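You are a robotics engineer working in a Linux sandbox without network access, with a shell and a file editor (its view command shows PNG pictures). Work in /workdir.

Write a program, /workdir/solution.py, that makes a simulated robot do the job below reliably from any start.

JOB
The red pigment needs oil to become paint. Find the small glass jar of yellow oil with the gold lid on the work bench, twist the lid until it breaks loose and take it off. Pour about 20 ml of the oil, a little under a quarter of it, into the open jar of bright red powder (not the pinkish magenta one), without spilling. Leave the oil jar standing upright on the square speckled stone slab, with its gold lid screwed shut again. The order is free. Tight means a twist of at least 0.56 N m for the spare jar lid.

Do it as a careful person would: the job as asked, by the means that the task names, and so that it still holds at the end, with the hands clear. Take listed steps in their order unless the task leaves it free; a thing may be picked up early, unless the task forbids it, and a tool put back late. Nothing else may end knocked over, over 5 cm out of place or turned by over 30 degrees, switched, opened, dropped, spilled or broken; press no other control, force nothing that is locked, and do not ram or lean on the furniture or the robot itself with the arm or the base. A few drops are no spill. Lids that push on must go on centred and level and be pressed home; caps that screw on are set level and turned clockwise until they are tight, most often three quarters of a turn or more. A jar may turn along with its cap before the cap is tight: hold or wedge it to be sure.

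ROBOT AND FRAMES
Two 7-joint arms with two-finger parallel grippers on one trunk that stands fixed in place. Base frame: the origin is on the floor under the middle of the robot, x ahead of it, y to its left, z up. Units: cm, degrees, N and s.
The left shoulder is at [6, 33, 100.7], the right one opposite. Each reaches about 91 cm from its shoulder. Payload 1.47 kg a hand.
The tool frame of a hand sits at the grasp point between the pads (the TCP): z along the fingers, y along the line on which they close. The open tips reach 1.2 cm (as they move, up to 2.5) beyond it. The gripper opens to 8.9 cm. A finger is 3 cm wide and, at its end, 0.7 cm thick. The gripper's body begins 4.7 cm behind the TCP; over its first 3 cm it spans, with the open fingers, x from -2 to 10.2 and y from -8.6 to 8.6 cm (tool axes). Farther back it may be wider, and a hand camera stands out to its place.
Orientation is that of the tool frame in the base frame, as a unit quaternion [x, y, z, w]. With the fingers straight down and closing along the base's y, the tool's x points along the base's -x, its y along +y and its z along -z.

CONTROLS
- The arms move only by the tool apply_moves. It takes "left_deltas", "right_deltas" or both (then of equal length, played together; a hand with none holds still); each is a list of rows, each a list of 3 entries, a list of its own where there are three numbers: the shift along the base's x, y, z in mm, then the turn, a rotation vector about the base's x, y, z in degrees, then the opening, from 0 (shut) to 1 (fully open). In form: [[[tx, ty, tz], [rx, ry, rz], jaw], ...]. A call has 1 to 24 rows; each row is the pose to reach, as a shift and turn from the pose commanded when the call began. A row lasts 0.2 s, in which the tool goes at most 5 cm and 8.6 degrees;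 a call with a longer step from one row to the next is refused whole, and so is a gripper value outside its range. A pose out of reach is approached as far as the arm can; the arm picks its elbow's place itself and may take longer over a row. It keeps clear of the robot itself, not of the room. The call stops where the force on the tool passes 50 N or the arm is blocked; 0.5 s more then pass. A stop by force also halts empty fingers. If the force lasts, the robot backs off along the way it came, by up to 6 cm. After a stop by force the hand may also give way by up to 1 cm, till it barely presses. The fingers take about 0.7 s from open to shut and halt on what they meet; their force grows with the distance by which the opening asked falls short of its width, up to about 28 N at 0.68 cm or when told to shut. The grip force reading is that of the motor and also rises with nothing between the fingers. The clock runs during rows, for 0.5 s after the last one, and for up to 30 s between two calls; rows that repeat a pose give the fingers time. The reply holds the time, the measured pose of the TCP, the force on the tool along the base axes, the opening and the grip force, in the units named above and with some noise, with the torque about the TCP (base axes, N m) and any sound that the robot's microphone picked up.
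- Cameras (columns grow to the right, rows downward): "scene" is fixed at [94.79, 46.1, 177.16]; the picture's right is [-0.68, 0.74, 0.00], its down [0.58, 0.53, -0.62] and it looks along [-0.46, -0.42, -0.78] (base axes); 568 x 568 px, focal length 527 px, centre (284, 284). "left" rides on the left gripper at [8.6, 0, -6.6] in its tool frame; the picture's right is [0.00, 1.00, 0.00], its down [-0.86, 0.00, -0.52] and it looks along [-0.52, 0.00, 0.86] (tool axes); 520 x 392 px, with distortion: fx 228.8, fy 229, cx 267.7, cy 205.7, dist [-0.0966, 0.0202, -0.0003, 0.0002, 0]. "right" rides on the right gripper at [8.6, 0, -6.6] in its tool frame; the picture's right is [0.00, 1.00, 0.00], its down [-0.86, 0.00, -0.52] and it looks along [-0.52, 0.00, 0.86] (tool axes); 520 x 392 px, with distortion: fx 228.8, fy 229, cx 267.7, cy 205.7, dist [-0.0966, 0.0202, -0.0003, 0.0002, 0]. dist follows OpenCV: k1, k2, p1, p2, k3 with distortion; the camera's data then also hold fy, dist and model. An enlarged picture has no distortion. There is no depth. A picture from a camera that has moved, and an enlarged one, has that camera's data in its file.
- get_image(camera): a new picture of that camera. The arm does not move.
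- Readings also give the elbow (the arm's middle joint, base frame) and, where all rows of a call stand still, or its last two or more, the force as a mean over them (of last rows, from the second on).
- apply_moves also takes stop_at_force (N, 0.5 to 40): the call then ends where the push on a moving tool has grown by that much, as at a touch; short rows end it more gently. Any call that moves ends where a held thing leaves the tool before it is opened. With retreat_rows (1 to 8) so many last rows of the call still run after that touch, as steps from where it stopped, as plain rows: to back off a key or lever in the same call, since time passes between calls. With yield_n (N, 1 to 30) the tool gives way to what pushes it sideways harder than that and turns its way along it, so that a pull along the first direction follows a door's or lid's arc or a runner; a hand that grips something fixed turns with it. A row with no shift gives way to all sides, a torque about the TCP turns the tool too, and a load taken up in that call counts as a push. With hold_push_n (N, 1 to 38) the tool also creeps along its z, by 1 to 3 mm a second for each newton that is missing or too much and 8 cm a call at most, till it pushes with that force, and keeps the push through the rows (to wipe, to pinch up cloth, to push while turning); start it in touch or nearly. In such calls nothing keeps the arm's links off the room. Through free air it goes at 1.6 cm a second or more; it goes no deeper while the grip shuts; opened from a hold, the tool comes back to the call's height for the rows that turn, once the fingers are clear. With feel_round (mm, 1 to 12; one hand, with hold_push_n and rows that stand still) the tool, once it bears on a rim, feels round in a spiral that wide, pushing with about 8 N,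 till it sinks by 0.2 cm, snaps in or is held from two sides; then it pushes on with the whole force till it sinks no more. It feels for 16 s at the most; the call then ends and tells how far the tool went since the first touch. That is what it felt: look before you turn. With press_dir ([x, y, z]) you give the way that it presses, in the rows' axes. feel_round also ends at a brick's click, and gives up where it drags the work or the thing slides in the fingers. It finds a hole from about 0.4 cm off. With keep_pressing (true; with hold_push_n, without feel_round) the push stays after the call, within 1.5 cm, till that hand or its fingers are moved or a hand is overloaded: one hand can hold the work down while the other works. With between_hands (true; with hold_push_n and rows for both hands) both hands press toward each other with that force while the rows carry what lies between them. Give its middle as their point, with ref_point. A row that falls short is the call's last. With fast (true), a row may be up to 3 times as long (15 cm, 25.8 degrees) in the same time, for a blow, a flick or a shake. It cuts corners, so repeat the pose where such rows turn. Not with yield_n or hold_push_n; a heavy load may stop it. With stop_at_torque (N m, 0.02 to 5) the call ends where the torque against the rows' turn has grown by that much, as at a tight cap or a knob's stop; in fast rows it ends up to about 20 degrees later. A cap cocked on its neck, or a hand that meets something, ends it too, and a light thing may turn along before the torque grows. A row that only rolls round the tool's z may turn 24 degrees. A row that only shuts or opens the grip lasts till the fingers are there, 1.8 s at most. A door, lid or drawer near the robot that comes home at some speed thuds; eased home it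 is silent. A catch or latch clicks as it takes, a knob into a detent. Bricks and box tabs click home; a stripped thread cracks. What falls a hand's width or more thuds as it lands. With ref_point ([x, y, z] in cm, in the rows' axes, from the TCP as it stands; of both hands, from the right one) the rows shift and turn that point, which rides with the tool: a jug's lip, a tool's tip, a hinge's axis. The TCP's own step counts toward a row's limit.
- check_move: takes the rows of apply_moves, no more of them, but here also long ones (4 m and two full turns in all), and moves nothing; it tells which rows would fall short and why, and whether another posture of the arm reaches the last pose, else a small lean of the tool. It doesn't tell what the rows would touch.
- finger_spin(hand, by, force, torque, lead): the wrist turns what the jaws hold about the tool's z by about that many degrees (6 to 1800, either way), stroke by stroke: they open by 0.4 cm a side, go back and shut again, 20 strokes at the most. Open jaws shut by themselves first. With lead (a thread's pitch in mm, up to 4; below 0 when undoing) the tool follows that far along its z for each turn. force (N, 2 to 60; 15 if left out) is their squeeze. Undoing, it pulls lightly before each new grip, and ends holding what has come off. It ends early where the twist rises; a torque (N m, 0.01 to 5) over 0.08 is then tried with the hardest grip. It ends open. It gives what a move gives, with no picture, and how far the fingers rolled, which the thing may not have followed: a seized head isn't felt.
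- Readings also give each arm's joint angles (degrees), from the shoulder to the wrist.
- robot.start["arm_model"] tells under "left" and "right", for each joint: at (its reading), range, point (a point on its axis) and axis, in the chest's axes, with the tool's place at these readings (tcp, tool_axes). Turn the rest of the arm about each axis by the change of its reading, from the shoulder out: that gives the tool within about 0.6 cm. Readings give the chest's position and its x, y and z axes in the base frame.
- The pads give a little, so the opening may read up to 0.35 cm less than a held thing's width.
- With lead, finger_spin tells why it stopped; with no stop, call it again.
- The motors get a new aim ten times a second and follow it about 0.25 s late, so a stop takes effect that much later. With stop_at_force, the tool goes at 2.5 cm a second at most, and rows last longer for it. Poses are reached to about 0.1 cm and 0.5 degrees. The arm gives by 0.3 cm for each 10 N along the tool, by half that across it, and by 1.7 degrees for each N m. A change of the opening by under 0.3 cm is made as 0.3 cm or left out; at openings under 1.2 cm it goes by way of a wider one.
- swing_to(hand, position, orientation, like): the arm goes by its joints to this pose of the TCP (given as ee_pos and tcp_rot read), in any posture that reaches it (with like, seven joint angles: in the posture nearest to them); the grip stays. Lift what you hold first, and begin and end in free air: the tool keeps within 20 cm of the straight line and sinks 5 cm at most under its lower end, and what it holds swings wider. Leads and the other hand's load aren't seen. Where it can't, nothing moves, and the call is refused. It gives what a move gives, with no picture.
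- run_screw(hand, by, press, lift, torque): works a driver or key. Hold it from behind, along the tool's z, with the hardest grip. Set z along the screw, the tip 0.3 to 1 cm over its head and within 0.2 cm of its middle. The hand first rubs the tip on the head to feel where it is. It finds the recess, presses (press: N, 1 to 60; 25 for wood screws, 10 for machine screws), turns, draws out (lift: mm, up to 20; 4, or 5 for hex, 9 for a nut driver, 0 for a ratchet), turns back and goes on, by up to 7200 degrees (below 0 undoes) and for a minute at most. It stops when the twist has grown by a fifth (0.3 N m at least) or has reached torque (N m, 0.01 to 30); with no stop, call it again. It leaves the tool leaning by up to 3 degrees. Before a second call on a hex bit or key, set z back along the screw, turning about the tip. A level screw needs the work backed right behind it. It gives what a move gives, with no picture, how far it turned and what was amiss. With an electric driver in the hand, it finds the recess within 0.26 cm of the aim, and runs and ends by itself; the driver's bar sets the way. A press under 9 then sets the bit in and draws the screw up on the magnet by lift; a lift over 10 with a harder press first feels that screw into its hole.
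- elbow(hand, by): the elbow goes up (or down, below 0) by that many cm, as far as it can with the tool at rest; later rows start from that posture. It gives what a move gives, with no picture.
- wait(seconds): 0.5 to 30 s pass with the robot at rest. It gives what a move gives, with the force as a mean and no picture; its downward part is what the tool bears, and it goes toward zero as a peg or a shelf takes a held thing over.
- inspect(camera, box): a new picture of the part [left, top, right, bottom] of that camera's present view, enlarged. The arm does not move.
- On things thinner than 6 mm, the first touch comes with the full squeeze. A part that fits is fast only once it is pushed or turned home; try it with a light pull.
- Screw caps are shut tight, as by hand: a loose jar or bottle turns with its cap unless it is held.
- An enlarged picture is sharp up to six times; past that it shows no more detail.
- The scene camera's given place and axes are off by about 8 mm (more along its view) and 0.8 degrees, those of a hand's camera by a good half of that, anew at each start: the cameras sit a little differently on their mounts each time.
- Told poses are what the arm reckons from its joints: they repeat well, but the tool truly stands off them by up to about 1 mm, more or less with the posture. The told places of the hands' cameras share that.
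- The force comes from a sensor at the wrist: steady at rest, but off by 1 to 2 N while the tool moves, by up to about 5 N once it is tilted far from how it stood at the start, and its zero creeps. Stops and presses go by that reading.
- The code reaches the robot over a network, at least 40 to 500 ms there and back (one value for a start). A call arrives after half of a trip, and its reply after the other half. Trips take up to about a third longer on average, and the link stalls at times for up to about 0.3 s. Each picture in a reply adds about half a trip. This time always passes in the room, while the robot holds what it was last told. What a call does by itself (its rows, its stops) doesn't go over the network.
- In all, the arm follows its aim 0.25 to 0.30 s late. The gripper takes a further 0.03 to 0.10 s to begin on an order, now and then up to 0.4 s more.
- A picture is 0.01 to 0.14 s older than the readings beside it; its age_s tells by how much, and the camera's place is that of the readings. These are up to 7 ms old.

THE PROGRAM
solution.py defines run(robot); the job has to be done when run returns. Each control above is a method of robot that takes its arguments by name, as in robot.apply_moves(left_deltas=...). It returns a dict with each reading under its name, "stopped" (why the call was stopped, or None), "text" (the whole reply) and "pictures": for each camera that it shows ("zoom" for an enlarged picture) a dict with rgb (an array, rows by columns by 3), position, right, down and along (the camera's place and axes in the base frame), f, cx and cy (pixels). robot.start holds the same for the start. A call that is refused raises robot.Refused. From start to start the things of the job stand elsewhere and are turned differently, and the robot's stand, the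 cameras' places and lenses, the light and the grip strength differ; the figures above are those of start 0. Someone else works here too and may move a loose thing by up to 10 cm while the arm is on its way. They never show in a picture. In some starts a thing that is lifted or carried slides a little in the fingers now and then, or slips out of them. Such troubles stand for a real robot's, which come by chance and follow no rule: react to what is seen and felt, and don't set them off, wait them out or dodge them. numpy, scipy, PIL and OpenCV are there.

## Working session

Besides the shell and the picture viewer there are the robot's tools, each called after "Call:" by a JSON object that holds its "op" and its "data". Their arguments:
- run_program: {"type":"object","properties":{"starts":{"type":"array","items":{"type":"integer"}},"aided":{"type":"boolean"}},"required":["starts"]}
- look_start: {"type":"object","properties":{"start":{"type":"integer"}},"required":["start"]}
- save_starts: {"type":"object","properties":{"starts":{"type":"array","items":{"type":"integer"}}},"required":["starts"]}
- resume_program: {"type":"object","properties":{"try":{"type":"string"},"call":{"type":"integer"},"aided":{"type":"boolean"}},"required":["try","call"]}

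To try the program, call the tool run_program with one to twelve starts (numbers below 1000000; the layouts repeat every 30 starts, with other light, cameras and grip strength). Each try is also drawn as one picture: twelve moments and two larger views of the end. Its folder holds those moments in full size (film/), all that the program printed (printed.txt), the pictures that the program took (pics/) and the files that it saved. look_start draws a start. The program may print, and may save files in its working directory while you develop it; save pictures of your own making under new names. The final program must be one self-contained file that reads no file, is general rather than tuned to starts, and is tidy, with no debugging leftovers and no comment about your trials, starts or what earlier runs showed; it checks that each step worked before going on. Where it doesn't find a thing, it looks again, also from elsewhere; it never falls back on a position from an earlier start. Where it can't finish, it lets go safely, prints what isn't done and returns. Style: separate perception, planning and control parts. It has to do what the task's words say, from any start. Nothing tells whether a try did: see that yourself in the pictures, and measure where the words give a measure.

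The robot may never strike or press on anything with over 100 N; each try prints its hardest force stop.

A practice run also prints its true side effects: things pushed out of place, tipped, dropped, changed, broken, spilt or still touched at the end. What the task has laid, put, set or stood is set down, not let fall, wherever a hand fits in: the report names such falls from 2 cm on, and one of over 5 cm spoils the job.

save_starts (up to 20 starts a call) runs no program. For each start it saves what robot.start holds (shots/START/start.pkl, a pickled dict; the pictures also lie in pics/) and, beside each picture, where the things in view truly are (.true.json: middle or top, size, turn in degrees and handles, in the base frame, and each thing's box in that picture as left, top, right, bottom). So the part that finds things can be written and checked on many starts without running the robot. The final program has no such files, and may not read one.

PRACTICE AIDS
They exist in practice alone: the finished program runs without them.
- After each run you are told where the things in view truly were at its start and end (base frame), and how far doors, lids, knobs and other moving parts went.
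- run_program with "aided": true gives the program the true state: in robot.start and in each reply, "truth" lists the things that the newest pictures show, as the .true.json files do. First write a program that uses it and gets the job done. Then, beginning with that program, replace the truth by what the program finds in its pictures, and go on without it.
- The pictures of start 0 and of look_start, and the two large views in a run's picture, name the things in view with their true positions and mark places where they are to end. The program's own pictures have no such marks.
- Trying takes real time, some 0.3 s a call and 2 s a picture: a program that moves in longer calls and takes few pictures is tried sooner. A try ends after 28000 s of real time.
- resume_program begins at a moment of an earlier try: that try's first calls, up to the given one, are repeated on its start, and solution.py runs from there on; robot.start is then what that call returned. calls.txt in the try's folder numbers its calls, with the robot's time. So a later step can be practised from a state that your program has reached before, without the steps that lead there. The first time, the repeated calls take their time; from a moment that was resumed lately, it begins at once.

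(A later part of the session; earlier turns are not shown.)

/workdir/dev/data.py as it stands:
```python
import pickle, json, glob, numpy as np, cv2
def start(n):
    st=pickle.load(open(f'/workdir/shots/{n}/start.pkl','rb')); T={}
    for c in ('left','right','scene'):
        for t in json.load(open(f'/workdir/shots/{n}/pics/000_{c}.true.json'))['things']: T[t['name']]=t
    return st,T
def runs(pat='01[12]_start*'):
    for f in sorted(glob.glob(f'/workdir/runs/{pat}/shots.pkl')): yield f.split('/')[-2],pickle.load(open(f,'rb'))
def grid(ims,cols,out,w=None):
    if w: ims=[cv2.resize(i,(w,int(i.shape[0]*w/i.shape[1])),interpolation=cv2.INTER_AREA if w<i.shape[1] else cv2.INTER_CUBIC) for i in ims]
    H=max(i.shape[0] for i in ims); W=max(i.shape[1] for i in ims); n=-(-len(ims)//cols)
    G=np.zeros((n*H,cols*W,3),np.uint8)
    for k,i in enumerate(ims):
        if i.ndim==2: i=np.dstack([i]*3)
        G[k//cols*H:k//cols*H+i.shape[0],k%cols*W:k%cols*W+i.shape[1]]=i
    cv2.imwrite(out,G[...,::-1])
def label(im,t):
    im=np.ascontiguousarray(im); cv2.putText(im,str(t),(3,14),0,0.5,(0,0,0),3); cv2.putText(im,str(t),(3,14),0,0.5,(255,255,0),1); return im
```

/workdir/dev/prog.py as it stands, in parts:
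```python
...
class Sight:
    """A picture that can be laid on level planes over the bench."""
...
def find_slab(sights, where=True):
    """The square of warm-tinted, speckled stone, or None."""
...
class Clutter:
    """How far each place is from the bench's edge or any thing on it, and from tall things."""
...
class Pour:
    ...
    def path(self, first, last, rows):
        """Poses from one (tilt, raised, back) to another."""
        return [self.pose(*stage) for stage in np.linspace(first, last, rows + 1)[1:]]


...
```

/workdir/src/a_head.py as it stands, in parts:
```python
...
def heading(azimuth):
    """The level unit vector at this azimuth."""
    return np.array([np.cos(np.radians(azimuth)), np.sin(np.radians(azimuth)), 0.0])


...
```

```bash
cd /workdir; sed -n 1,8p runs/016_start10/log.txt | cut -c1-170; grep -A7 "take_hold Station" runs/016_start10/log.txt runs/016_start1/log.txt | cut -c1-190 | head -50; cat > dev/t_clut.py <<'E'
import sys; sys.path.insert(0,'/workdir/dev')
from data import *; from prog import *
ims=[]
def draw(c,known,t):
    im=np.zeros(PLAN.shape[:2]+(3,),np.uint8); im[c._to_any>0]=200; im[c._to_tall==0]=(220,40,40)
    im=np.ascontiguousarray(cv2.resize(im,None,fx=1.4,fy=1.4)[::-1,::-1])
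    H,W=im.shape[:2]
    def px(p): return int(W-1-(p[1]+66)/CELL*1.4),int(H-1-(p[0]-14)/CELL*1.4)
    cv2.circle(im,px(known['spare jar']['centre']),11,(255,255,0),1); cv2.circle(im,px(known['red pigment jar']['centre']),14,(0,255,0),1)
    s=known['granite grinding slab']; P=[px(np.array(s['centre'])+14.14*heading(s['yaw']+45+90*k)) for k in range(4)]
    cv2.polylines(im,[np.array(P)],True,(0,120,255),1)
    return label(im,t)
for a in sys.argv[1:]:
  for name,d in runs(a):
    S=[s for s in d['shots'] if s['tag']=='look']
    for k in range(0,len(S)-2,3):
        g=S[k:k+3]
        if g[0]['n']>70: break
        sights=[Sight(s['pic']) for s in g]; K=g[-1]['known']
        if 'granite grinding slab' not in K: continue
        sl=find_slab(sights)
        try: c=Clutter(sights,np.array(K['spare jar']['centre'][:2]),np.array(K['red pigment jar']['centre'][:2]),sl)
        except TypeError: c=Clutter(sights,np.array(K['spare jar']['centre'][:2]),np.array(K['red pigment jar']['centre'][:2]))
        ims.append(draw(c,K,f"{name} {g[0]['n']}"))
grid(ims,4,'/workdir/pics/m1.png')
E
python3 dev/t_clut.py 016_start10 016_start1 016_start5
```

```text
[0 t=0.0] Bench.search
  [3] look red 0.5 slab 0.5
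[4 t=5.9] Holder.take_hold Station(place=array([44.56,  5.07]), azimuth=65)
  [8] look red 0.2 slab 0.7
  [9] locate_jar lid in take_hold at [44.99  5.19 94.25] err [-0.01 -0.11 -0.05] lean 0.0 sup 0.97 m [-0.01  0.17  0.43 -0.41  0.06 -0.08]
  [9] take_hold -> False
[9 t=9.3] Bench.search
  [12] look red 0.2 slab 0.8
runs/016_start10/log.txt:[4 t=5.9] Holder.take_hold Station(place=array([44.56,  5.07]), azimuth=65)
runs/016_start10/log.txt-  [8] look red 0.2 slab 0.7
runs/016_start10/log.txt-  [9] locate_jar lid in take_hold at [44.99  5.19 94.25] err [-0.01 -0.11 -0.05] lean 0.0 sup 0.97 m [-0.01  0.17  0.43 -0.41  0.06 -0.08]
runs/016_start10/log.txt-  [9] take_hold -> False
runs/016_start10/log.txt-[9 t=9.3] Bench.search
runs/016_start10/log.txt-  [12] look red 0.2 slab 0.8
runs/016_start10/log.txt-[14 t=19.0] Carrier.bring
runs/016_start10/log.txt-  [18] look red 0.5 slab 1.2
--
runs/016_start10/log.txt:[40 t=52.5] Holder.take_hold Station(place=array([52.06,  5.95]), azimuth=65)
runs/016_start10/log.txt-  [44] look red 0.2 slab 0.3
runs/016_start10/log.txt-  [45] locate_jar lid in take_hold at [52.06  5.6  94.25] err [-0.14 -0.3  -0.05] lean 0.0 sup 0.99 m [-0.02  0.13  0.39 -0.78  0.09 -0.12]
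runs/016_start10/log.txt-  [45] take_hold -> False
runs/016_start10/log.txt-[45 t=56.2] Bench.search
runs/016_start10/log.txt-  [48] look red 0.2 slab 0.5
runs/016_start10/log.txt:[48 t=56.2] Holder.take_hold Station(place=array([52.03,  5.48]), azimuth=70)
runs/016_start10/log.txt-  [52] look red 0.2 slab 0.4
runs/016_start10/log.txt-  [53] locate_jar lid in take_hold at [52.13  5.83 94.26] err [-0.07 -0.07 -0.04] lean 0.0 sup 1.00 m [-0.09 -0.04  0.62 -0.89  0.12 -0.21]
runs/016_start10/log.txt-  [55] locate_jar lid in take_hold at [52.29  5.82 94.28] err [ 0.09 -0.08 -0.02] lean 0.0 sup 1.00 m [-0.14  0.1   0.94 -0.69  0.43 -0.58]
runs/016_start10/log.txt-  [57] locate_jar lid in take_hold at [52.31  5.82 94.25] err [ 0.11 -0.08 -0.05] lean 0.0 sup 0.99 m [-0.11  0.13  0.98 -0.57  0.45 -0.64]
runs/016_start10/log.txt-  [59] locate_jar lid in take_hold at [52.29  5.81 94.25] err [ 0.09 -0.09 -0.05] lean 0.0 sup 0.86 m [-0.11  0.11  0.99 -0.62  0.41 -0.63]
runs/016_start10/log.txt-  [63] grip right 0 p [52.03  5.07 90.73] w 6.69 g 28.1 F [1.4, -0.2, -0.3] T [0.02, 0.0, 0.1] J [  30   20   -4  129  128   62 -155] lid [52.4, 5.9, 94.3] 8.0 0 jar
runs/016_start10/log.txt-  [64] locate_jar lid in _close at [52.31  5.83 94.24] err [-0.09 -0.07 -0.06] lean 0.0 sup 0.84 m [-0.31  0.11  0.98 -0.62  0.4  -0.63]
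--
runs/016_start1/log.txt:[30 t=31.8] Holder.take_hold Station(place=array([46.15,  1.88]), azimuth=65)
runs/016_start1/log.txt-  [34] look red 2.1 slab 0.4
runs/016_start1/log.txt-  [35] locate_jar lid in take_hold at [46.16  1.88 94.25] err [ 0.06 -0.02 -0.05] lean 0.0 sup 1.00 m [ 0.26  0.11 -0.76 -0.01 -0.4  -0.02]
runs/016_start1/log.txt-  [35] take_hold -> False
runs/016_start1/log.txt-[35 t=36.7] Bench.search
runs/016_start1/log.txt-  [38] look red 2.1 slab 0.3
runs/016_start1/log.txt-[40 t=43.7] Carrier.bring
runs/016_start1/log.txt-  [44] look red 0.3 slab 2.1
--
runs/016_start1/log.txt:[65 t=70.2] Holder.take_hold Station(place=array([42.08,  3.9 ]), azimuth=70)
runs/016_start1/log.txt-  [69] look red 2.2 slab 0.9
runs/016_start1/log.txt-  [70] locate_jar lid in take_hold at [42.13  3.89 94.25] err [ 0.13 -0.01 -0.05] lean 0.0 sup 1.00 m [ 0.25  0.09 -0.76 -0.05 -0.38 -0.07]
runs/016_start1/log.txt-  [72] locate_jar lid in take_hold at [42.1   3.88 94.24] err [ 0.1  -0.02 -0.06] lean 0.0 sup 1.00 m [ 0.29  0.12 -0.76  0.02 -0.46  0.13]
runs/016_start1/log.txt-  [74] locate_jar lid in take_hold at [42.1   3.91 94.26] err [ 0.1   0.01 -0.04] lean 0.0 sup 0.98 m [ 0.3   0.15 -0.77  0.11 -0.47  0.12]
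runs/016_start1/log.txt-  [76] locate_jar lid in take_hold at [42.09  3.92 94.25] err [ 0.09  0.02 -0.05] lean 0.0 sup 0.94 m [ 0.3   0.15 -0.76  0.13 -0.48  0.1 ]
runs/016_start1/log.txt-  [80] grip right 0 p [41.87  3.11 90.75] w 6.65 g 28.2 F [0.6, -0.2, 0.5] T [-0.06, -0.02, 0.08] J [  22    6    8  149  135   63 -164] lid [42.1, 3.9, 94.3] 37.0 0 
runs/016_start1/log.txt-  [81] locate_jar lid in _close at [42.17  3.9  94.25] err [ 0.07 -0.   -0.05] lean 0.0 sup 0.94 m [ 0.28  0.15 -0.77  0.16 -0.47  0.07]
```

View /workdir/pics/m1.png

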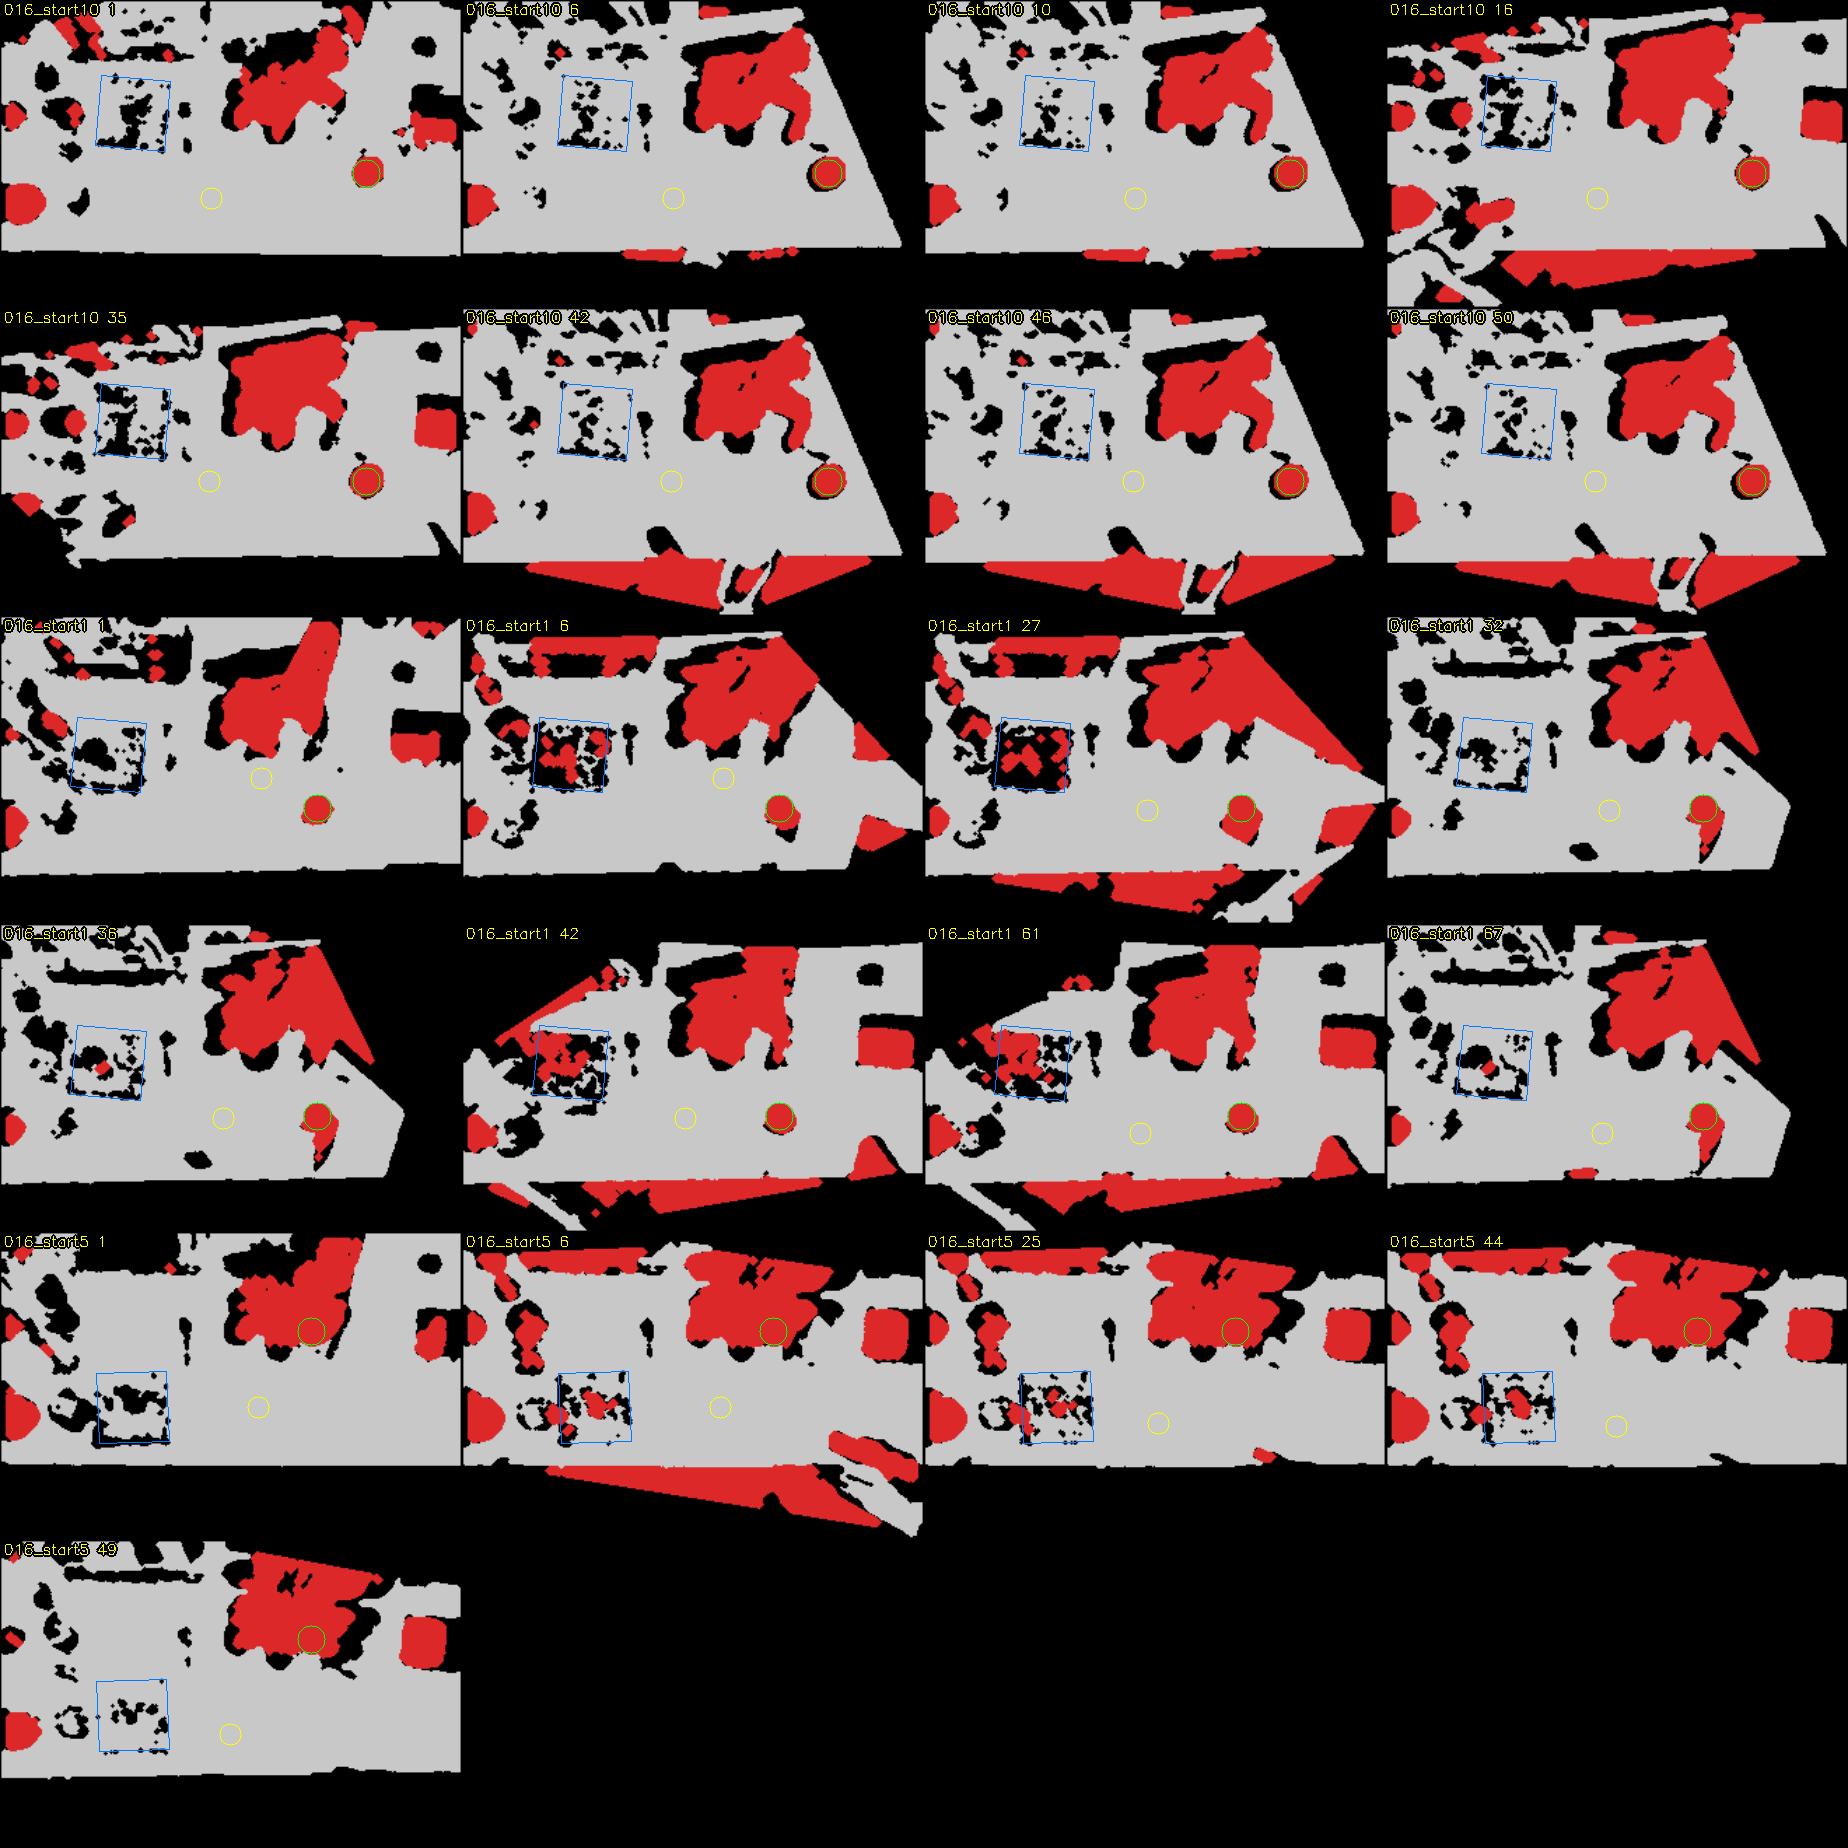

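```bash
cd /workdir && wc -l src/*.py && cat src/a_head.py src/b_see.py
```

```text
   87 src/a_head.py
  215 src/b_see.py
  213 src/c_fit.py
  155 src/d_plan.py
  146 src/e_hand.py
  767 src/f_job.py
 1583 total
"""Open the oil jar, pour 20 ml into the red pigment, shut the jar and stand it on the slab.

The right hand holds the jar from the side and pours; the left hand works the lid.
Units are cm, degrees, N and N m; positions are in the robot's base frame.
"""
from collections import namedtuple

import cv2
import numpy as np
from scipy import ndimage
from scipy.spatial.transform import Rotation

# ======================================================================================
# Measures of the things
# ======================================================================================

BENCH_Z = 86.0
SLAB_SIDE = 20.0
SLAB_Z = BENCH_Z + 2.0

JAR_RADIUS = 3.35
JAR_BORE = 3.08                 # inner radius of the oil jar's body
JAR_HEIGHT = 8.6
LID_RADIUS = 3.05
LID_HALF = 0.52                 # half of the lid's own height
LID_HEIGHT = 8.25               # middle of the shut lid over the jar's foot
ML_PER_CM = np.pi * JAR_BORE ** 2

RED_RADIUS = 4.15
RED_HEIGHT = 11.5

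DOSE_ML = 20.0
TIGHT_NM = 0.56

UP = np.array([0.0, 0.0, 1.0])


# ======================================================================================
# Geometry
# ======================================================================================

def heading(azimuth):
    """The level unit vector at this azimuth."""
    return np.array([np.cos(np.radians(azimuth)), np.sin(np.radians(azimuth)), 0.0])


def azimuth_of(vector):
    return np.degrees(np.arctan2(vector[1], vector[0]))


def at(place, z):
    """The point at height z over a place."""
    return np.array([place[0], place[1], z], float)


def gap(a, b):
    """The level distance between two places."""
    return float(np.hypot(a[0] - b[0], a[1] - b[1]))


def turn(vector):
    """The matrix of a rotation vector in degrees."""
    return Rotation.from_rotvec(vector, degrees=True).as_matrix()


def rotation_vector(matrix):
    return Rotation.from_matrix(matrix).as_rotvec(degrees=True)


def lean(axis):
    """The angle between a unit vector and the vertical."""
    return float(np.degrees(np.arccos(np.clip(axis[2], -1, 1))))


def tool_axes(azimuth, pitch):
    """Fingers towards the azimuth and pitched down; the camera is above or beyond them."""
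    ahead, pitch = heading(azimuth), np.radians(pitch)
    x = ahead * np.sin(pitch) + UP * np.cos(pitch)
    z = ahead * np.cos(pitch) - UP * np.sin(pitch)
    return np.column_stack([x, np.cross(z, x), z])


def ramp(value, zero, one):
    """0 at `zero`, 1 at `one`, straight between them and flat beyond."""
    return np.clip((value - zero) / (one - zero), 0, 1)


# ======================================================================================
# Perception: pictures and colours
# ======================================================================================

class Camera:
    """Where a picture was taken from, with a correction of the camera's seat on its mount."""

    def __init__(self, picture, mount=np.zeros(6)):
        told = np.column_stack([picture["right"], picture["down"], picture["along"]])
        self.origin = np.asarray(picture["position"]) + told @ mount[:3]
        self.axes = told @ turn(mount[3:])
        self.focal = np.array([picture["f"], picture.get("fy", picture["f"])])
        self.middle = np.array([picture["cx"], picture["cy"]])
        self.dist = picture.get("dist", np.zeros(5))

    def project(self, points):
        local = (np.asarray(points) - self.origin) @ self.axes
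        depth = np.maximum(local[..., 2], 1e-3)
        x, y = np.clip(local[..., 0] / depth, -9, 9), np.clip(local[..., 1] / depth, -9, 9)
        k1, k2, p1, p2, k3 = self.dist
        r2 = x * x + y * y
        gain = np.maximum(1 + r2 * (k1 + r2 * (k2 + r2 * k3)), 0.5)
        u = x * gain + 2 * p1 * x * y + p2 * (r2 + 2 * x * x)
        v = y * gain + 2 * p2 * x * y + p1 * (r2 + 2 * y * y)
        return self.middle + self.focal * np.stack([u, v], -1)

    def pixels_per_cm(self, point):
        return self.focal[0] / np.linalg.norm(point - self.origin)


def sample(image, pixels):
    """The image's values at a 2-D array of pixels; NaN beyond its border."""
    pixels = pixels.astype(np.float32)
    return cv2.remap(image.astype(np.float32), pixels[..., 0], pixels[..., 1], cv2.INTER_LINEAR,
                     borderMode=cv2.BORDER_CONSTANT, borderValue=(np.nan,) * 4)


def balanced(picture):
    """The picture's colours, scaled so that the pale bench top is (1, 1, 1)."""
    image = np.asarray(picture["rgb"], np.float32)
    pixels = image[::4, ::4].reshape(-1, 3)
    pale = pixels[pixels.min(1) > 0.68 * pixels.max(1)]
    unclipped = pale[pale.max(1) < 250]
    if len(unclipped) < 20:
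        return image / 200
    brightness = unclipped.sum(1)
    cast = np.median(unclipped[brightness >= np.percentile(brightness, 55)], 0)
    return image / cast * cast.sum() / np.percentile(pale.sum(1), 77)


def goldness(colours):
    r, g, b = np.moveaxis(colours, -1, 0)
    hue = (g - b) / np.maximum(r - b, 1e-3)
    return ramp(abs(hue - 0.745), 0.14, 0.08) * ramp((r - b) / np.maximum(r, 1e-3), 0.25, 0.42)


def redness(colours):
    """Bright red; magenta has more blue in it and is left out."""
    r, g, b = np.moveaxis(colours, -1, 0)
    hue = (b - g) / np.maximum(r - g, 1e-3)
    return (ramp(abs(hue - 0.1), 0.17, 0.1) * ramp((r - g) / np.maximum(r, 1e-3), 0.25, 0.5)
            * ramp(r, 0.3, 0.5))


# ======================================================================================
# Perception: finding things on a plan of the bench
# ======================================================================================

CELL = 0.4
PLAN = np.stack(np.meshgrid(np.arange(14, 102, CELL), np.arange(-66, 66, CELL), indexing="ij"), -1)


class Slab(namedtuple("Slab", "centre yaw")):
    def outside(self, places):
        """How far the places lie outside the slab's square; below 0 on the slab."""
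        offsets = np.asarray(places)[..., :2] - self.centre
        sides = np.array([heading(self.yaw), heading(self.yaw + 90)])[:, :2]
        return abs(offsets @ sides.T).max(-1) - SLAB_SIDE / 2


class Sight:
    """A picture that can be laid on level planes over the bench."""

    def __init__(self, picture, mount=np.zeros(6)):
        self.camera = Camera(picture, mount)
        self.colours = balanced(picture)

    def plan(self, z):
        points = np.dstack([PLAN, np.full(PLAN.shape[:2], z)])
        return np.nan_to_num(sample(self.colours, self.camera.project(points)))


def mean_over(plan, inside):
    """For each cell, the plan's mean over the offsets (dx, dy) for which inside() holds."""
    dx, dy = np.mgrid[-48:49, -48:49] * CELL
    kernel = inside(dx, dy).astype(np.float32)
    return cv2.filter2D(plan.astype(np.float32), -1, kernel / kernel.sum(),
                        borderType=cv2.BORDER_CONSTANT)


def ring(inner, outer):
    return lambda dx, dy: (np.hypot(dx, dy) >= inner) & (np.hypot(dx, dy) <= outer)


def square(inner, outer, yaw):
    """The band between two squares with these half sides."""
    c, s, _ = heading(yaw)

    def inside(dx, dy):
        reach = np.maximum(abs(c * dx + s * dy), abs(c * dy - s * dx))
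        return (reach >= inner) & (reach <= outer)
    return inside


def around(place, radius):
    """The cells of the plan within this distance of a place."""
    return np.linalg.norm(PLAN - place[:2], axis=-1) < radius


def best_place(scores, least, where):
    """Where the score plans of several sights agree best, and how well; None if too poorly."""
    slack = 2 * round(1.2 / CELL) + 1
    total = sum(np.maximum(ndimage.maximum_filter(score, slack), 0) ** 2 for score in scores) * where
    if total.max() < least ** 2:
        return None, 0.0
    close = around(PLAN.reshape(-1, 2)[np.argmax(total)], 3)
    weight = sum(np.maximum(score, 0) ** 6 for score in scores) * close
    weight = np.maximum(weight - weight.max() / 2, 0)
    return np.tensordot(weight, PLAN, 2) / weight.sum(), float(total.max())


def find_lid(sights, z, where=True):
    """The place of a gold disc of the lid's size with its middle at height z, or None."""
    scores = []
    for sight in sights:
        colours = sight.plan(z + 0.4)
        gold = goldness(colours) * ramp(colours[..., 0], 0.45, 0.6)
        scores.append(mean_over(gold, ring(1.5, 2.8)) - 1.3 * mean_over(gold, ring(3.7, 4.7)))
    return best_place(scores, 0.65, where)[0]


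def find_red_jar(sights, where=True):
    """The place of an upright column of bright red powder, or None."""
    scores = []
    for sight in sights:
        red = sum(redness(sight.plan(BENCH_Z + height)) for height in (1.5, 4.0, 6.5)) / 3
        scores.append(mean_over(red, ring(0, 3.6)))
    return best_place(scores, 0.55, where)[0]


def grain(colours):
    """How speckled each part of a plan is."""
    detail = np.abs(colours - cv2.GaussianBlur(colours, (0, 0), 2)).mean(-1)
    return cv2.medianBlur(detail, 5)


def find_slab(sights, where=True):
    """The square of warm-tinted, speckled stone, or None."""
    stones = []
    for sight in sights:
        colours = sight.plan(SLAB_Z)
        r, g, b = np.moveaxis(cv2.GaussianBlur(colours, (0, 0), 1.5), -1, 0)
        stones.append(ramp(r - g, 0.01, 0.03) * ramp(r - b, 0.3, 0.2) * ramp(g, 0.45, 0.6)
                      * ramp(g, 1.02, 0.94) * ramp(grain(colours), 0.006, 0.011))
    half, best, best_score = SLAB_SIDE / 2, None, 0.0
    for yaw in range(-45, 45, 6):
        scores = [mean_over(stone, square(0, half, yaw))
                  - mean_over(stone, square(half + 0.6, half + 3, yaw)) for stone in stones]
        centre, score = best_place(scores, 0.45, where)
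        if score > best_score:
            best, best_score = Slab(centre, yaw), score
    return best


def bare(sight, z):
    """The cells at height z through which this sight sees nothing but bare bench."""
    colours = sight.plan(z)
    smooth = cv2.GaussianBlur(colours, (0, 0), 0.8)
    level = smooth.mean(-1)
    return (np.ptp(smooth, axis=-1) < 0.11 * level) & (level > 0.68) & (grain(colours) < 0.024)


class Clutter:
    """How far each place is from the bench's edge or any thing on it, and from tall things."""

    def __init__(self, sights, oil_jar, red_jar):
        def free(z):
            return np.any([bare(sight, z) for sight in sights], 0) | own

        own = around(oil_jar, JAR_RADIUS + 3)
        floor = ndimage.binary_closing(free(BENCH_Z), iterations=1)
        parts, _ = ndimage.label(floor)
        floor = parts == 1 + np.argmax(np.bincount(parts.ravel())[1:])
        bench = np.zeros(floor.shape, np.uint8)
        cv2.fillConvexPoly(bench, cv2.convexHull(cv2.findNonZero(floor.astype(np.uint8))), 1)
        tall = (ndimage.binary_erosion(bench, iterations=3) & ~floor
                & ~free(BENCH_Z + 3) & ~free(BENCH_Z + 6))
        tall = ndimage.binary_opening(tall, iterations=3)
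        if red_jar is not None:
            tall |= around(red_jar, RED_RADIUS)
        self._to_any = ndimage.distance_transform_edt(floor) * CELL
        self._to_tall = ndimage.distance_transform_edt(~tall) * CELL

    @staticmethod
    def _look_up(distances, places):
        cells = (np.atleast_2d(places)[:, :2] - PLAN[0, 0]) / CELL
        return ndimage.map_coordinates(distances, cells.T, order=1, mode="nearest")

    def to_anything(self, places):
        return self._look_up(self._to_any, places)

    def to_tall(self, places):
        return self._look_up(self._to_tall, places)
```

```bash
cd /workdir && cat src/c_fit.py src/d_plan.py
```

```text
# ======================================================================================
# Perception: exact places from outlines
# ======================================================================================

def gold_edge(colours):
    """Along lines that run outwards over an outline: how sharply gold ends at each step."""
    r, g, b = np.moveaxis(colours, -1, 0)
    return -np.gradient((r + g) / 2 - b, axis=1) * ahead_mean(goldness(colours), -8, -3)


def red_edge(colours):
    r, g, _ = np.moveaxis(colours, -1, 0)
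    return -np.gradient(r - g, axis=1) * ahead_mean(redness(colours), -10, -4)


def glass_edge(colours):
    """The outermost of the thin lines that a glass rim shows."""
    slope = np.minimum(abs(np.gradient(colours.mean(-1), axis=1)), 0.08)
    return slope - 1.5 * ahead_mean(slope, 5, 14)


def ahead_mean(lines, first, last):
    """At each step of the lines, the mean over the steps from first to last further out."""
    steps = np.arange(lines.shape[1])[:, None] + np.arange(first, last + 1)
    return lines[:, np.clip(steps, 0, lines.shape[1] - 1)].mean(-1)


# A body of revolution: its rings (radius, height), the cue for its outline, the least strength
# of that cue, the scatter of the outline in cm, and whether only its far side stands out.
Shape = namedtuple("Shape", "rings edge least scatter far_side")
LID = Shape([(3.015, -0.52), (3.015, 0.28), (2.84, 0.47)], gold_edge, 0.012, 0.0, False)
RIM = Shape([(2.76, -0.22)], glass_edge, 0.008, 0.0, True)
POWDER = Shape([(3.75, 5.0), (3.75, 7.3)], red_edge, 0.012, 0.15, False)

# How far a thing may be from where it is expected: along x, y, z (cm), about x, y (degrees).
STANDING = (2.0, 2.0, 0.04, 0.05, 0.05)
ANY_HEIGHT = (2.0, 2.0, 6.0, 0.05, 0.05)
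LYING = (2.0, 2.0, 0.1, 0.05, 0.05)
IN_FINGERS = (0.8, 0.1, 1.0, 0.3, 5.0)
ON_NECK = (0.3, 0.3, 0.5, 4.0, 4.0)
FILLED = (3.0, 3.0, 0.4, 0.05, 0.05)

Fit = namedtuple("Fit", "centre axis support")


def outline(camera, shape, centre, axes, count=100):
    """Evenly spaced points of the shape's outline, in its own frame, and their outward normals."""
    angles = np.linspace(0, 2 * np.pi, 90, endpoint=False)
    points = np.vstack([np.column_stack([radius * np.cos(angles), radius * np.sin(angles),
                                         np.full(len(angles), z)]) for radius, z in shape.rings])
    pixels = camera.project(centre + points @ axes.T)
    hull = cv2.convexHull(pixels.astype(np.float32), returnPoints=False)[:, 0]
    hull = np.append(hull, hull[0])
    sides = np.diff(pixels[hull], axis=0)
    lengths = np.maximum(np.linalg.norm(sides, axis=1), 1e-6)
    way = np.append(0, np.cumsum(lengths))
    stations = np.linspace(0, way[-1], count, endpoint=False)
    chosen = np.column_stack([np.interp(stations, way, column) for column in points[hull].T])
    tangents = (sides / lengths[:, None])[np.searchsorted(way, stations, "right") - 1]
    normals = tangents[:, ::-1] * [1, -1]
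    if shape.far_side:
        away = ((centre - camera.origin) @ axes)[:2]
        keep = chosen[:, :2] @ away > -0.35 * shape.rings[0][0] * np.linalg.norm(away)
        chosen, normals = chosen[keep], normals[keep]
    return chosen, normals


def find_edges(colours, shape, pixels, normals, reach):
    """How far out along each normal the outline lies (pixels), and where it was seen at all.

    All points vote on one shift and growth of the outline, so that stray edges are passed over.
    """
    steps = np.arange(-2 * round(1.7 * reach + 8), 2 * round(1.7 * reach + 8) + 1) / 2
    lines = sample(colours, pixels[:, None] + steps[:, None] * normals[:, None])
    strength = np.nan_to_num(shape.edge(lines))
    rows, middle = np.arange(len(pixels)), len(steps) // 2

    stride = max(reach / 10, 0.5)
    votes = ndimage.maximum_filter1d(np.clip(strength, -4 * shape.least, 4 * shape.least),
                                     2 * round(stride) + 1, axis=1)
    votes = ndimage.uniform_filter1d(votes, 3, axis=1)
    shifts = np.arange(-reach, reach + 1e-6, stride)
    trials = np.stack(np.meshgrid(shifts, shifts, shifts[abs(shifts) <= reach / 2]), -1)
    trials = trials.reshape(-1, 3)
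    offsets = np.rint(2 * (trials[:, :2] @ normals.T + trials[:, 2:])).astype(int)
    offsets = np.clip(middle + offsets, 0, len(steps) - 1)
    agreed = offsets[np.argmax(votes[rows, offsets].sum(1))]

    near = abs(np.arange(len(steps)) - agreed[:, None]) <= 3 + 4 * stride
    peak = np.clip(np.argmax(strength * near, axis=1), 1, len(steps) - 2)
    around = np.maximum(strength[rows[:, None], peak[:, None] + [-1, 0, 1]], 1e-9)
    return steps[peak] + around @ [-0.5, 0, 0.5] / around.sum(1), around[:, 1] > shape.least


def solve(residuals, state, mean, covariance, scatter):
    """Robust least squares under a Gaussian prior: the best state and its covariance."""
    prior = np.linalg.inv(covariance)
    for _ in range(6):
        errors = residuals(state)
        slopes = np.column_stack([(residuals(state + step) - errors) / 1e-4
                                  for step in np.eye(len(state)) * 1e-4])
        spread = max(scatter, 1.5 * np.median(abs(errors)))
        weights = 1 / (spread ** 2 + errors ** 2)
        information = slopes.T @ (weights[:, None] * slopes) + prior
        state = state - np.linalg.solve(information,
                                        slopes.T @ (weights * errors) + prior @ (state - mean))
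    return state, np.linalg.inv(information)


class Eye:
    """A hand camera. It learns its seat on the mount from looks at the jar from several sides.

    A fit's state is the mount's shift and turn (6), the thing's shift (3) and tilt (2), and a
    bias of the edges in the picture (1).
    """

    MOUNT_SPREAD = np.array([0.35, 0.35, 0.65, 0.35, 0.35, 0.35])
    WANDER = np.array([0.02, 0.02, 0.02, 0.03, 0.03, 0.03, 0.03, 0.03])

    def __init__(self):
        self.mount = np.zeros(6)
        self.jar = None
        self._covariance = np.diag(np.append(self.MOUNT_SPREAD, [1, 1]) ** 2)

    def forget_jar(self):
        """The jar has been touched: later looks no longer see it at the same place."""
        self.jar = None

    def jar_pinched(self, tcp, closing):
        """The fingers have shut on the jar and pushed it to the middle between them."""
        if self.jar is not None:
            across = np.append(np.zeros(6), closing[:2])
            keep = np.eye(8) - np.outer(across, across)
            self.jar = self.jar + closing[:2] * (closing[:2] @ (tcp[:2] - self.jar))
            self._covariance = keep @ self._covariance @ keep + np.outer(across, across) * 0.04 ** 2

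    def fit(self, picture, shape, centre, axes=np.eye(3), spread=STANDING, reach=1.0):
        """Fit the shape to the picture near its expected centre and axes."""
        mean = np.append(self.mount, np.zeros(6))
        return self._fit(picture, shape, centre, axes, reach, mean, self._prior(spread))[0]

    def locate_jar(self, picture, shape, centre):
        """Fit the lid or rim of the standing jar, and learn from how it fits the earlier looks."""
        mean, prior = np.append(self.mount, np.zeros(6)), self._prior(STANDING)
        fit, state, covariance = self._fit(picture, shape, centre, np.eye(3), 1.2, mean, prior)
        if fit.support < 0.5:
            return None
        if self.jar is not None:
            mean[6:8] = self.jar - fit.centre[:2]
            prior[:8, :8] = self._covariance + np.diag(self.WANDER ** 2)
            start = np.append(state[:6], np.zeros(6))
            linked = self._fit(picture, shape, at(fit.centre, centre[2]), np.eye(3), 0.2,
                               mean, prior, start)
            surprise = linked[1] - mean
            if surprise @ np.linalg.solve(prior, surprise) < 40 and linked[0].support > 0.5:
                fit, state, covariance = linked
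        self.mount, self.jar, self._covariance = state[:6], fit.centre[:2], covariance[:8, :8]
        return fit

    def _prior(self, spread):
        prior = np.diag(np.concatenate([np.zeros(6), spread, [0.3]]) ** 2)
        prior[:6, :6] = self._covariance[:6, :6]
        return prior

    @staticmethod
    def _fit(picture, shape, centre, axes, reach, mean, prior, state=None):
        def placed(state):
            return centre + axes @ state[6:9], axes @ turn([*state[9:11], 0])

        def residuals(state):
            middle, turned = placed(state)
            pixels = Camera(picture, state[:6]).project(middle + points[seen] @ turned.T)
            return ((pixels - edges[seen]) * normals[seen]).sum(1) + state[11] - 0.25

        colours = cv2.GaussianBlur(balanced(picture), (0, 0), 0.6)
        state = mean if state is None else state
        for share in (1, 0.3, 0.1):
            camera, (middle, turned) = Camera(picture, state[:6]), placed(state)
            scale = camera.pixels_per_cm(middle)
            points, normals = outline(camera, shape, middle, turned)
            pixels = camera.project(middle + points @ turned.T)
            offsets, seen = find_edges(colours, shape, pixels, normals,
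                                       min(max(reach * share * scale, 2), 60))
            if seen.sum() < 12:
                return Fit(centre, axes[:, 2], 0.0), mean, prior
            edges = pixels + offsets[:, None] * normals
            scatter = 0.5 + shape.scatter * scale
            state, covariance = solve(residuals, state, mean, prior, scatter)
        middle, turned = placed(state)
        support = np.sum(abs(residuals(state)) < 2 * scatter) / len(points)
        return Fit(middle, turned[:, 2], float(support)), state, covariance


def oil_level(picture, mount, jar):
    """The oil's height over the foot of the standing open jar, or None.

    It is read where the oil meets the far wall, which shows through the mouth.
    """
    camera = Camera(picture, mount)
    heights = np.arange(5.6, 1.2, -0.01)
    far = azimuth_of(at(jar, 0) - camera.origin)
    wall = np.array([at(jar, BENCH_Z) + JAR_BORE * heading(far + side)
                     for side in np.linspace(-22, 22, 23)])
    lines = sample(balanced(picture), camera.project(wall[:, None] + heights[:, None] * UP))
    blue = ndimage.gaussian_filter1d(np.nan_to_num(np.median(lines[..., 2], axis=0)), 1.5)[None]
    step = (ahead_mean(blue, -45, -12) - ahead_mean(blue, 12, 45))[0]
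    rough = int(np.argmax(step))
    near = abs(np.arange(len(heights)) - rough) < 20
    if step[rough] < 0.25:
        return None
    return float(heights[np.argmin(np.gradient(blue[0]) * near)])


# ======================================================================================
# Planning
# ======================================================================================

SHOULDER = {"left": np.array([6.0, 33.0]), "right": np.array([6.0, -33.0])}
PARKED = {"left": (42.0, 30.0, 122.0), "right": (42.0, -32.0, 122.0)}
LOOKOUTS = [PARKED,
            {"left": (56.0, 16.0, 124.0), "right": (56.0, -20.0, 124.0)},
            {"left": (40.0, 44.0, 128.0), "right": (40.0, -46.0, 128.0)}]

# Joint angles near which the arms stay clear of their limits in each kind of grasp.
HOLD_POSTURE = [15, 0, 0, 150, 118, 62, -150]
LID_POSTURE = [30, 15, 0, 75, 0, 88, 100]

TOP_PITCH, TOP_GRASP_HEIGHT = 75.0, 6.1             # carrying the shut jar from above
HOLD_PITCH, HOLD_HEIGHT, HOLD_SHORT = 8.0, 4.7, 0.8  # holding it from the side
LID_GRASP_ABOVE = 1.55                              # the TCP over the middle of the lid

# Where both hands can work on the jar, and from which sides the holder can come.
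WORK_X, WORK_Y, WORK_AZIMUTHS = (42, 52), (-6, 6), (50, 55, 60, 65, 70)

Station = namedtuple("Station", "place azimuth")


def top_posture(name, azimuth):
    return [azimuth if name == "right" else -azimuth, 15, 0, 80, 0, 60, 0]


def shortfall(distances, wanted):
    return float(np.mean(np.maximum(wanted - distances, 0) ** 2))


def station_cost(station, clutter, slab):
    """How badly things crowd the jar and the holder's way to it; 0 if all is free."""
    way = station.place - np.outer(np.arange(0, 35, 3), heading(station.azimuth)[:2])
    cost = shortfall(clutter.to_tall(way).min(), 12.5)
    cost += shortfall(clutter.to_anything(station.place), 7)
    return cost + (0 if slab is None else shortfall(slab.outside(station.place), 8))


def choose_station(jar, clutter, slab):
    """The best place to open the jar: where it stands, if that will do."""
    places = [np.array([x, y], float) for x in range(WORK_X[0], WORK_X[1] + 1, 2)
              for y in range(WORK_Y[0], WORK_Y[1] + 1, 2)]
    middle = np.mean(places, 0)
    if np.all(abs(jar - middle) < np.ptp(places, axis=0) / 2 + 1):
        places.append(jar)

    def cost(station):
        return (2 * station_cost(station, clutter, slab) + gap(station.place, middle)
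                + 0.2 * abs(station.azimuth - 63) + (0 if station.place is jar else 12))
    return min((Station(place, azimuth) for place in places for azimuth in WORK_AZIMUTHS), key=cost)


def choose_side(jar, clutter, slab):
    """The station for a jar that stays where it is."""
    return min((Station(jar, azimuth) for azimuth in WORK_AZIMUTHS),
               key=lambda station: station_cost(station, clutter, slab)
               + 0.1 * abs(station.azimuth - 63))


def choose_top_azimuth(name, jar, clutter):
    """The way to turn the hand over the jar so that its open fingers clear the neighbours."""
    straight = azimuth_of(jar - SHOULDER[name])

    def cost(twist):
        flanks = jar + np.outer([-7.5, -5, 5, 7.5], heading(straight + twist + 90)[:2])
        return shortfall(clutter.to_tall(flanks).min(), 3.5) + abs(twist) / 30
    return straight + min(range(-60, 61, 15), key=cost)


def carry_route(start, goal, clutter):
    """Places about 2 cm apart along a short way that keeps the hand clear of tall things."""
    def through(via):
        return np.vstack([np.linspace(a, b, int(gap(a, b) / 2) + 2)[1:]
                          for a, b in ((start, via), (via, goal))])

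    def cost(via):
        crowding = np.maximum(9 - clutter.to_tall(through(via)), 0)
        return gap(start, via) + gap(via, goal) + np.sum(crowding ** 2)

    vias = [via for via in PLAN[::7, ::7].reshape(-1, 2)
            if gap(start, via) + gap(via, goal) < gap(start, goal) + 30]
    vias = [via for via, free in zip(vias, clutter.to_anything(vias)) if free > 3]
    return through(min([(start + goal) / 2] + vias, key=cost))


def choose_lid_place(jar, azimuth, clutter, slab):
    """A bare spot for the lid, on the side of the jar that the holder does not need."""
    places = [jar + distance * heading(azimuth + side)[:2]
              for distance in range(18, 33, 2) for side in range(0, 61, 6)]

    def cost(place):
        way = np.linspace(jar, place + (place - jar) / gap(place, jar) * 5, 12)
        crowding = shortfall(clutter.to_anything(place), 7) + shortfall(clutter.to_tall(way).min(), 11)
        if slab is not None:
            crowding += shortfall(slab.outside(place), 8)
        return 2 * crowding + gap(place, jar) + 2 * max(12 - place[1], 0, 36 - place[0])
    return min(places, key=cost)


def slab_goal(slab):
    """The slab's middle, or a little nearer where that is a long reach for the left arm."""
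    outwards = slab.centre - SHOULDER["left"]
    distance = np.linalg.norm(outwards)
    return slab.centre - outwards / distance * np.clip(distance - 72, 0, 4)


def holder_pose(jar, azimuth):
    """The holder's TCP and axes when it grips the standing jar."""
    return (at(jar, BENCH_Z + HOLD_HEIGHT) - HOLD_SHORT * heading(azimuth),
            tool_axes(azimuth, HOLD_PITCH))


def level_left(tilt):
    """The level (upright) of the oil that stays in the jar when it is held at this tilt."""
    floor, lip_z, lip_radius, bulge, step = 0.45, 8.5, 2.45, 0.11, 0.02
    z, x = np.meshgrid(np.arange(floor + step / 2, lip_z, step), np.arange(-3.1, 3.1, step))
    radius = np.interp(z, [6.2, 6.8, 7.25], [JAR_BORE, 2.85, lip_radius])
    chord = 2 * np.sqrt(np.maximum(radius ** 2 - x ** 2, 0))
    cos, sin, _ = heading(tilt)
    below = z * cos - x * sin < lip_z * cos - lip_radius * sin + bulge
    return floor + np.sum(chord * below) * step ** 2 / ML_PER_CM


def tilt_for(level):
    """The tilt at which the oil runs out down to this level."""
    tilts = np.arange(90, 45, -2.5)
    return float(np.interp(level, [level_left(tilt) for tilt in tilts], tilts))


class Pour:
    """Poses of the holder that tip the jar about the hand's line, with its lip over the red jar."""

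    # Stages on the way in, as arguments of pose(). At LOOK the camera sees the whole red jar.
    UPRIGHT, LOOK, READY = (0.0, 4.0, 6.0), (45.0, 8.0, 6.0), (45.0, 7.0, 0.0)

    def __init__(self, red_jar, azimuth, mouth):
        """mouth is the middle of the oil jar's mouth in the holder's tool frame."""
        self.red_jar, self.azimuth, self.mouth = red_jar, azimuth, mouth

    def pose(self, tilt, raised=0.0, back=0.0):
        ahead, pouring = heading(self.azimuth), heading(self.azimuth - 90)
        upright = tool_axes(self.azimuth, HOLD_PITCH)
        axes = turn(ahead * tilt) @ upright
        lip = self.mouth + upright.T @ pouring * 2.6
        clearance = 4.2 + 0.12 * max(66 - tilt, 0) + raised
        aim = at(self.red_jar, BENCH_Z + RED_HEIGHT + clearance) - 0.7 * pouring - back * ahead
        return aim - axes @ lip, axes

    def path(self, first, last, rows):
        """Poses from one (tilt, raised, back) to another."""
        return [self.pose(*stage) for stage in np.linspace(first, last, rows + 1)[1:]]
```

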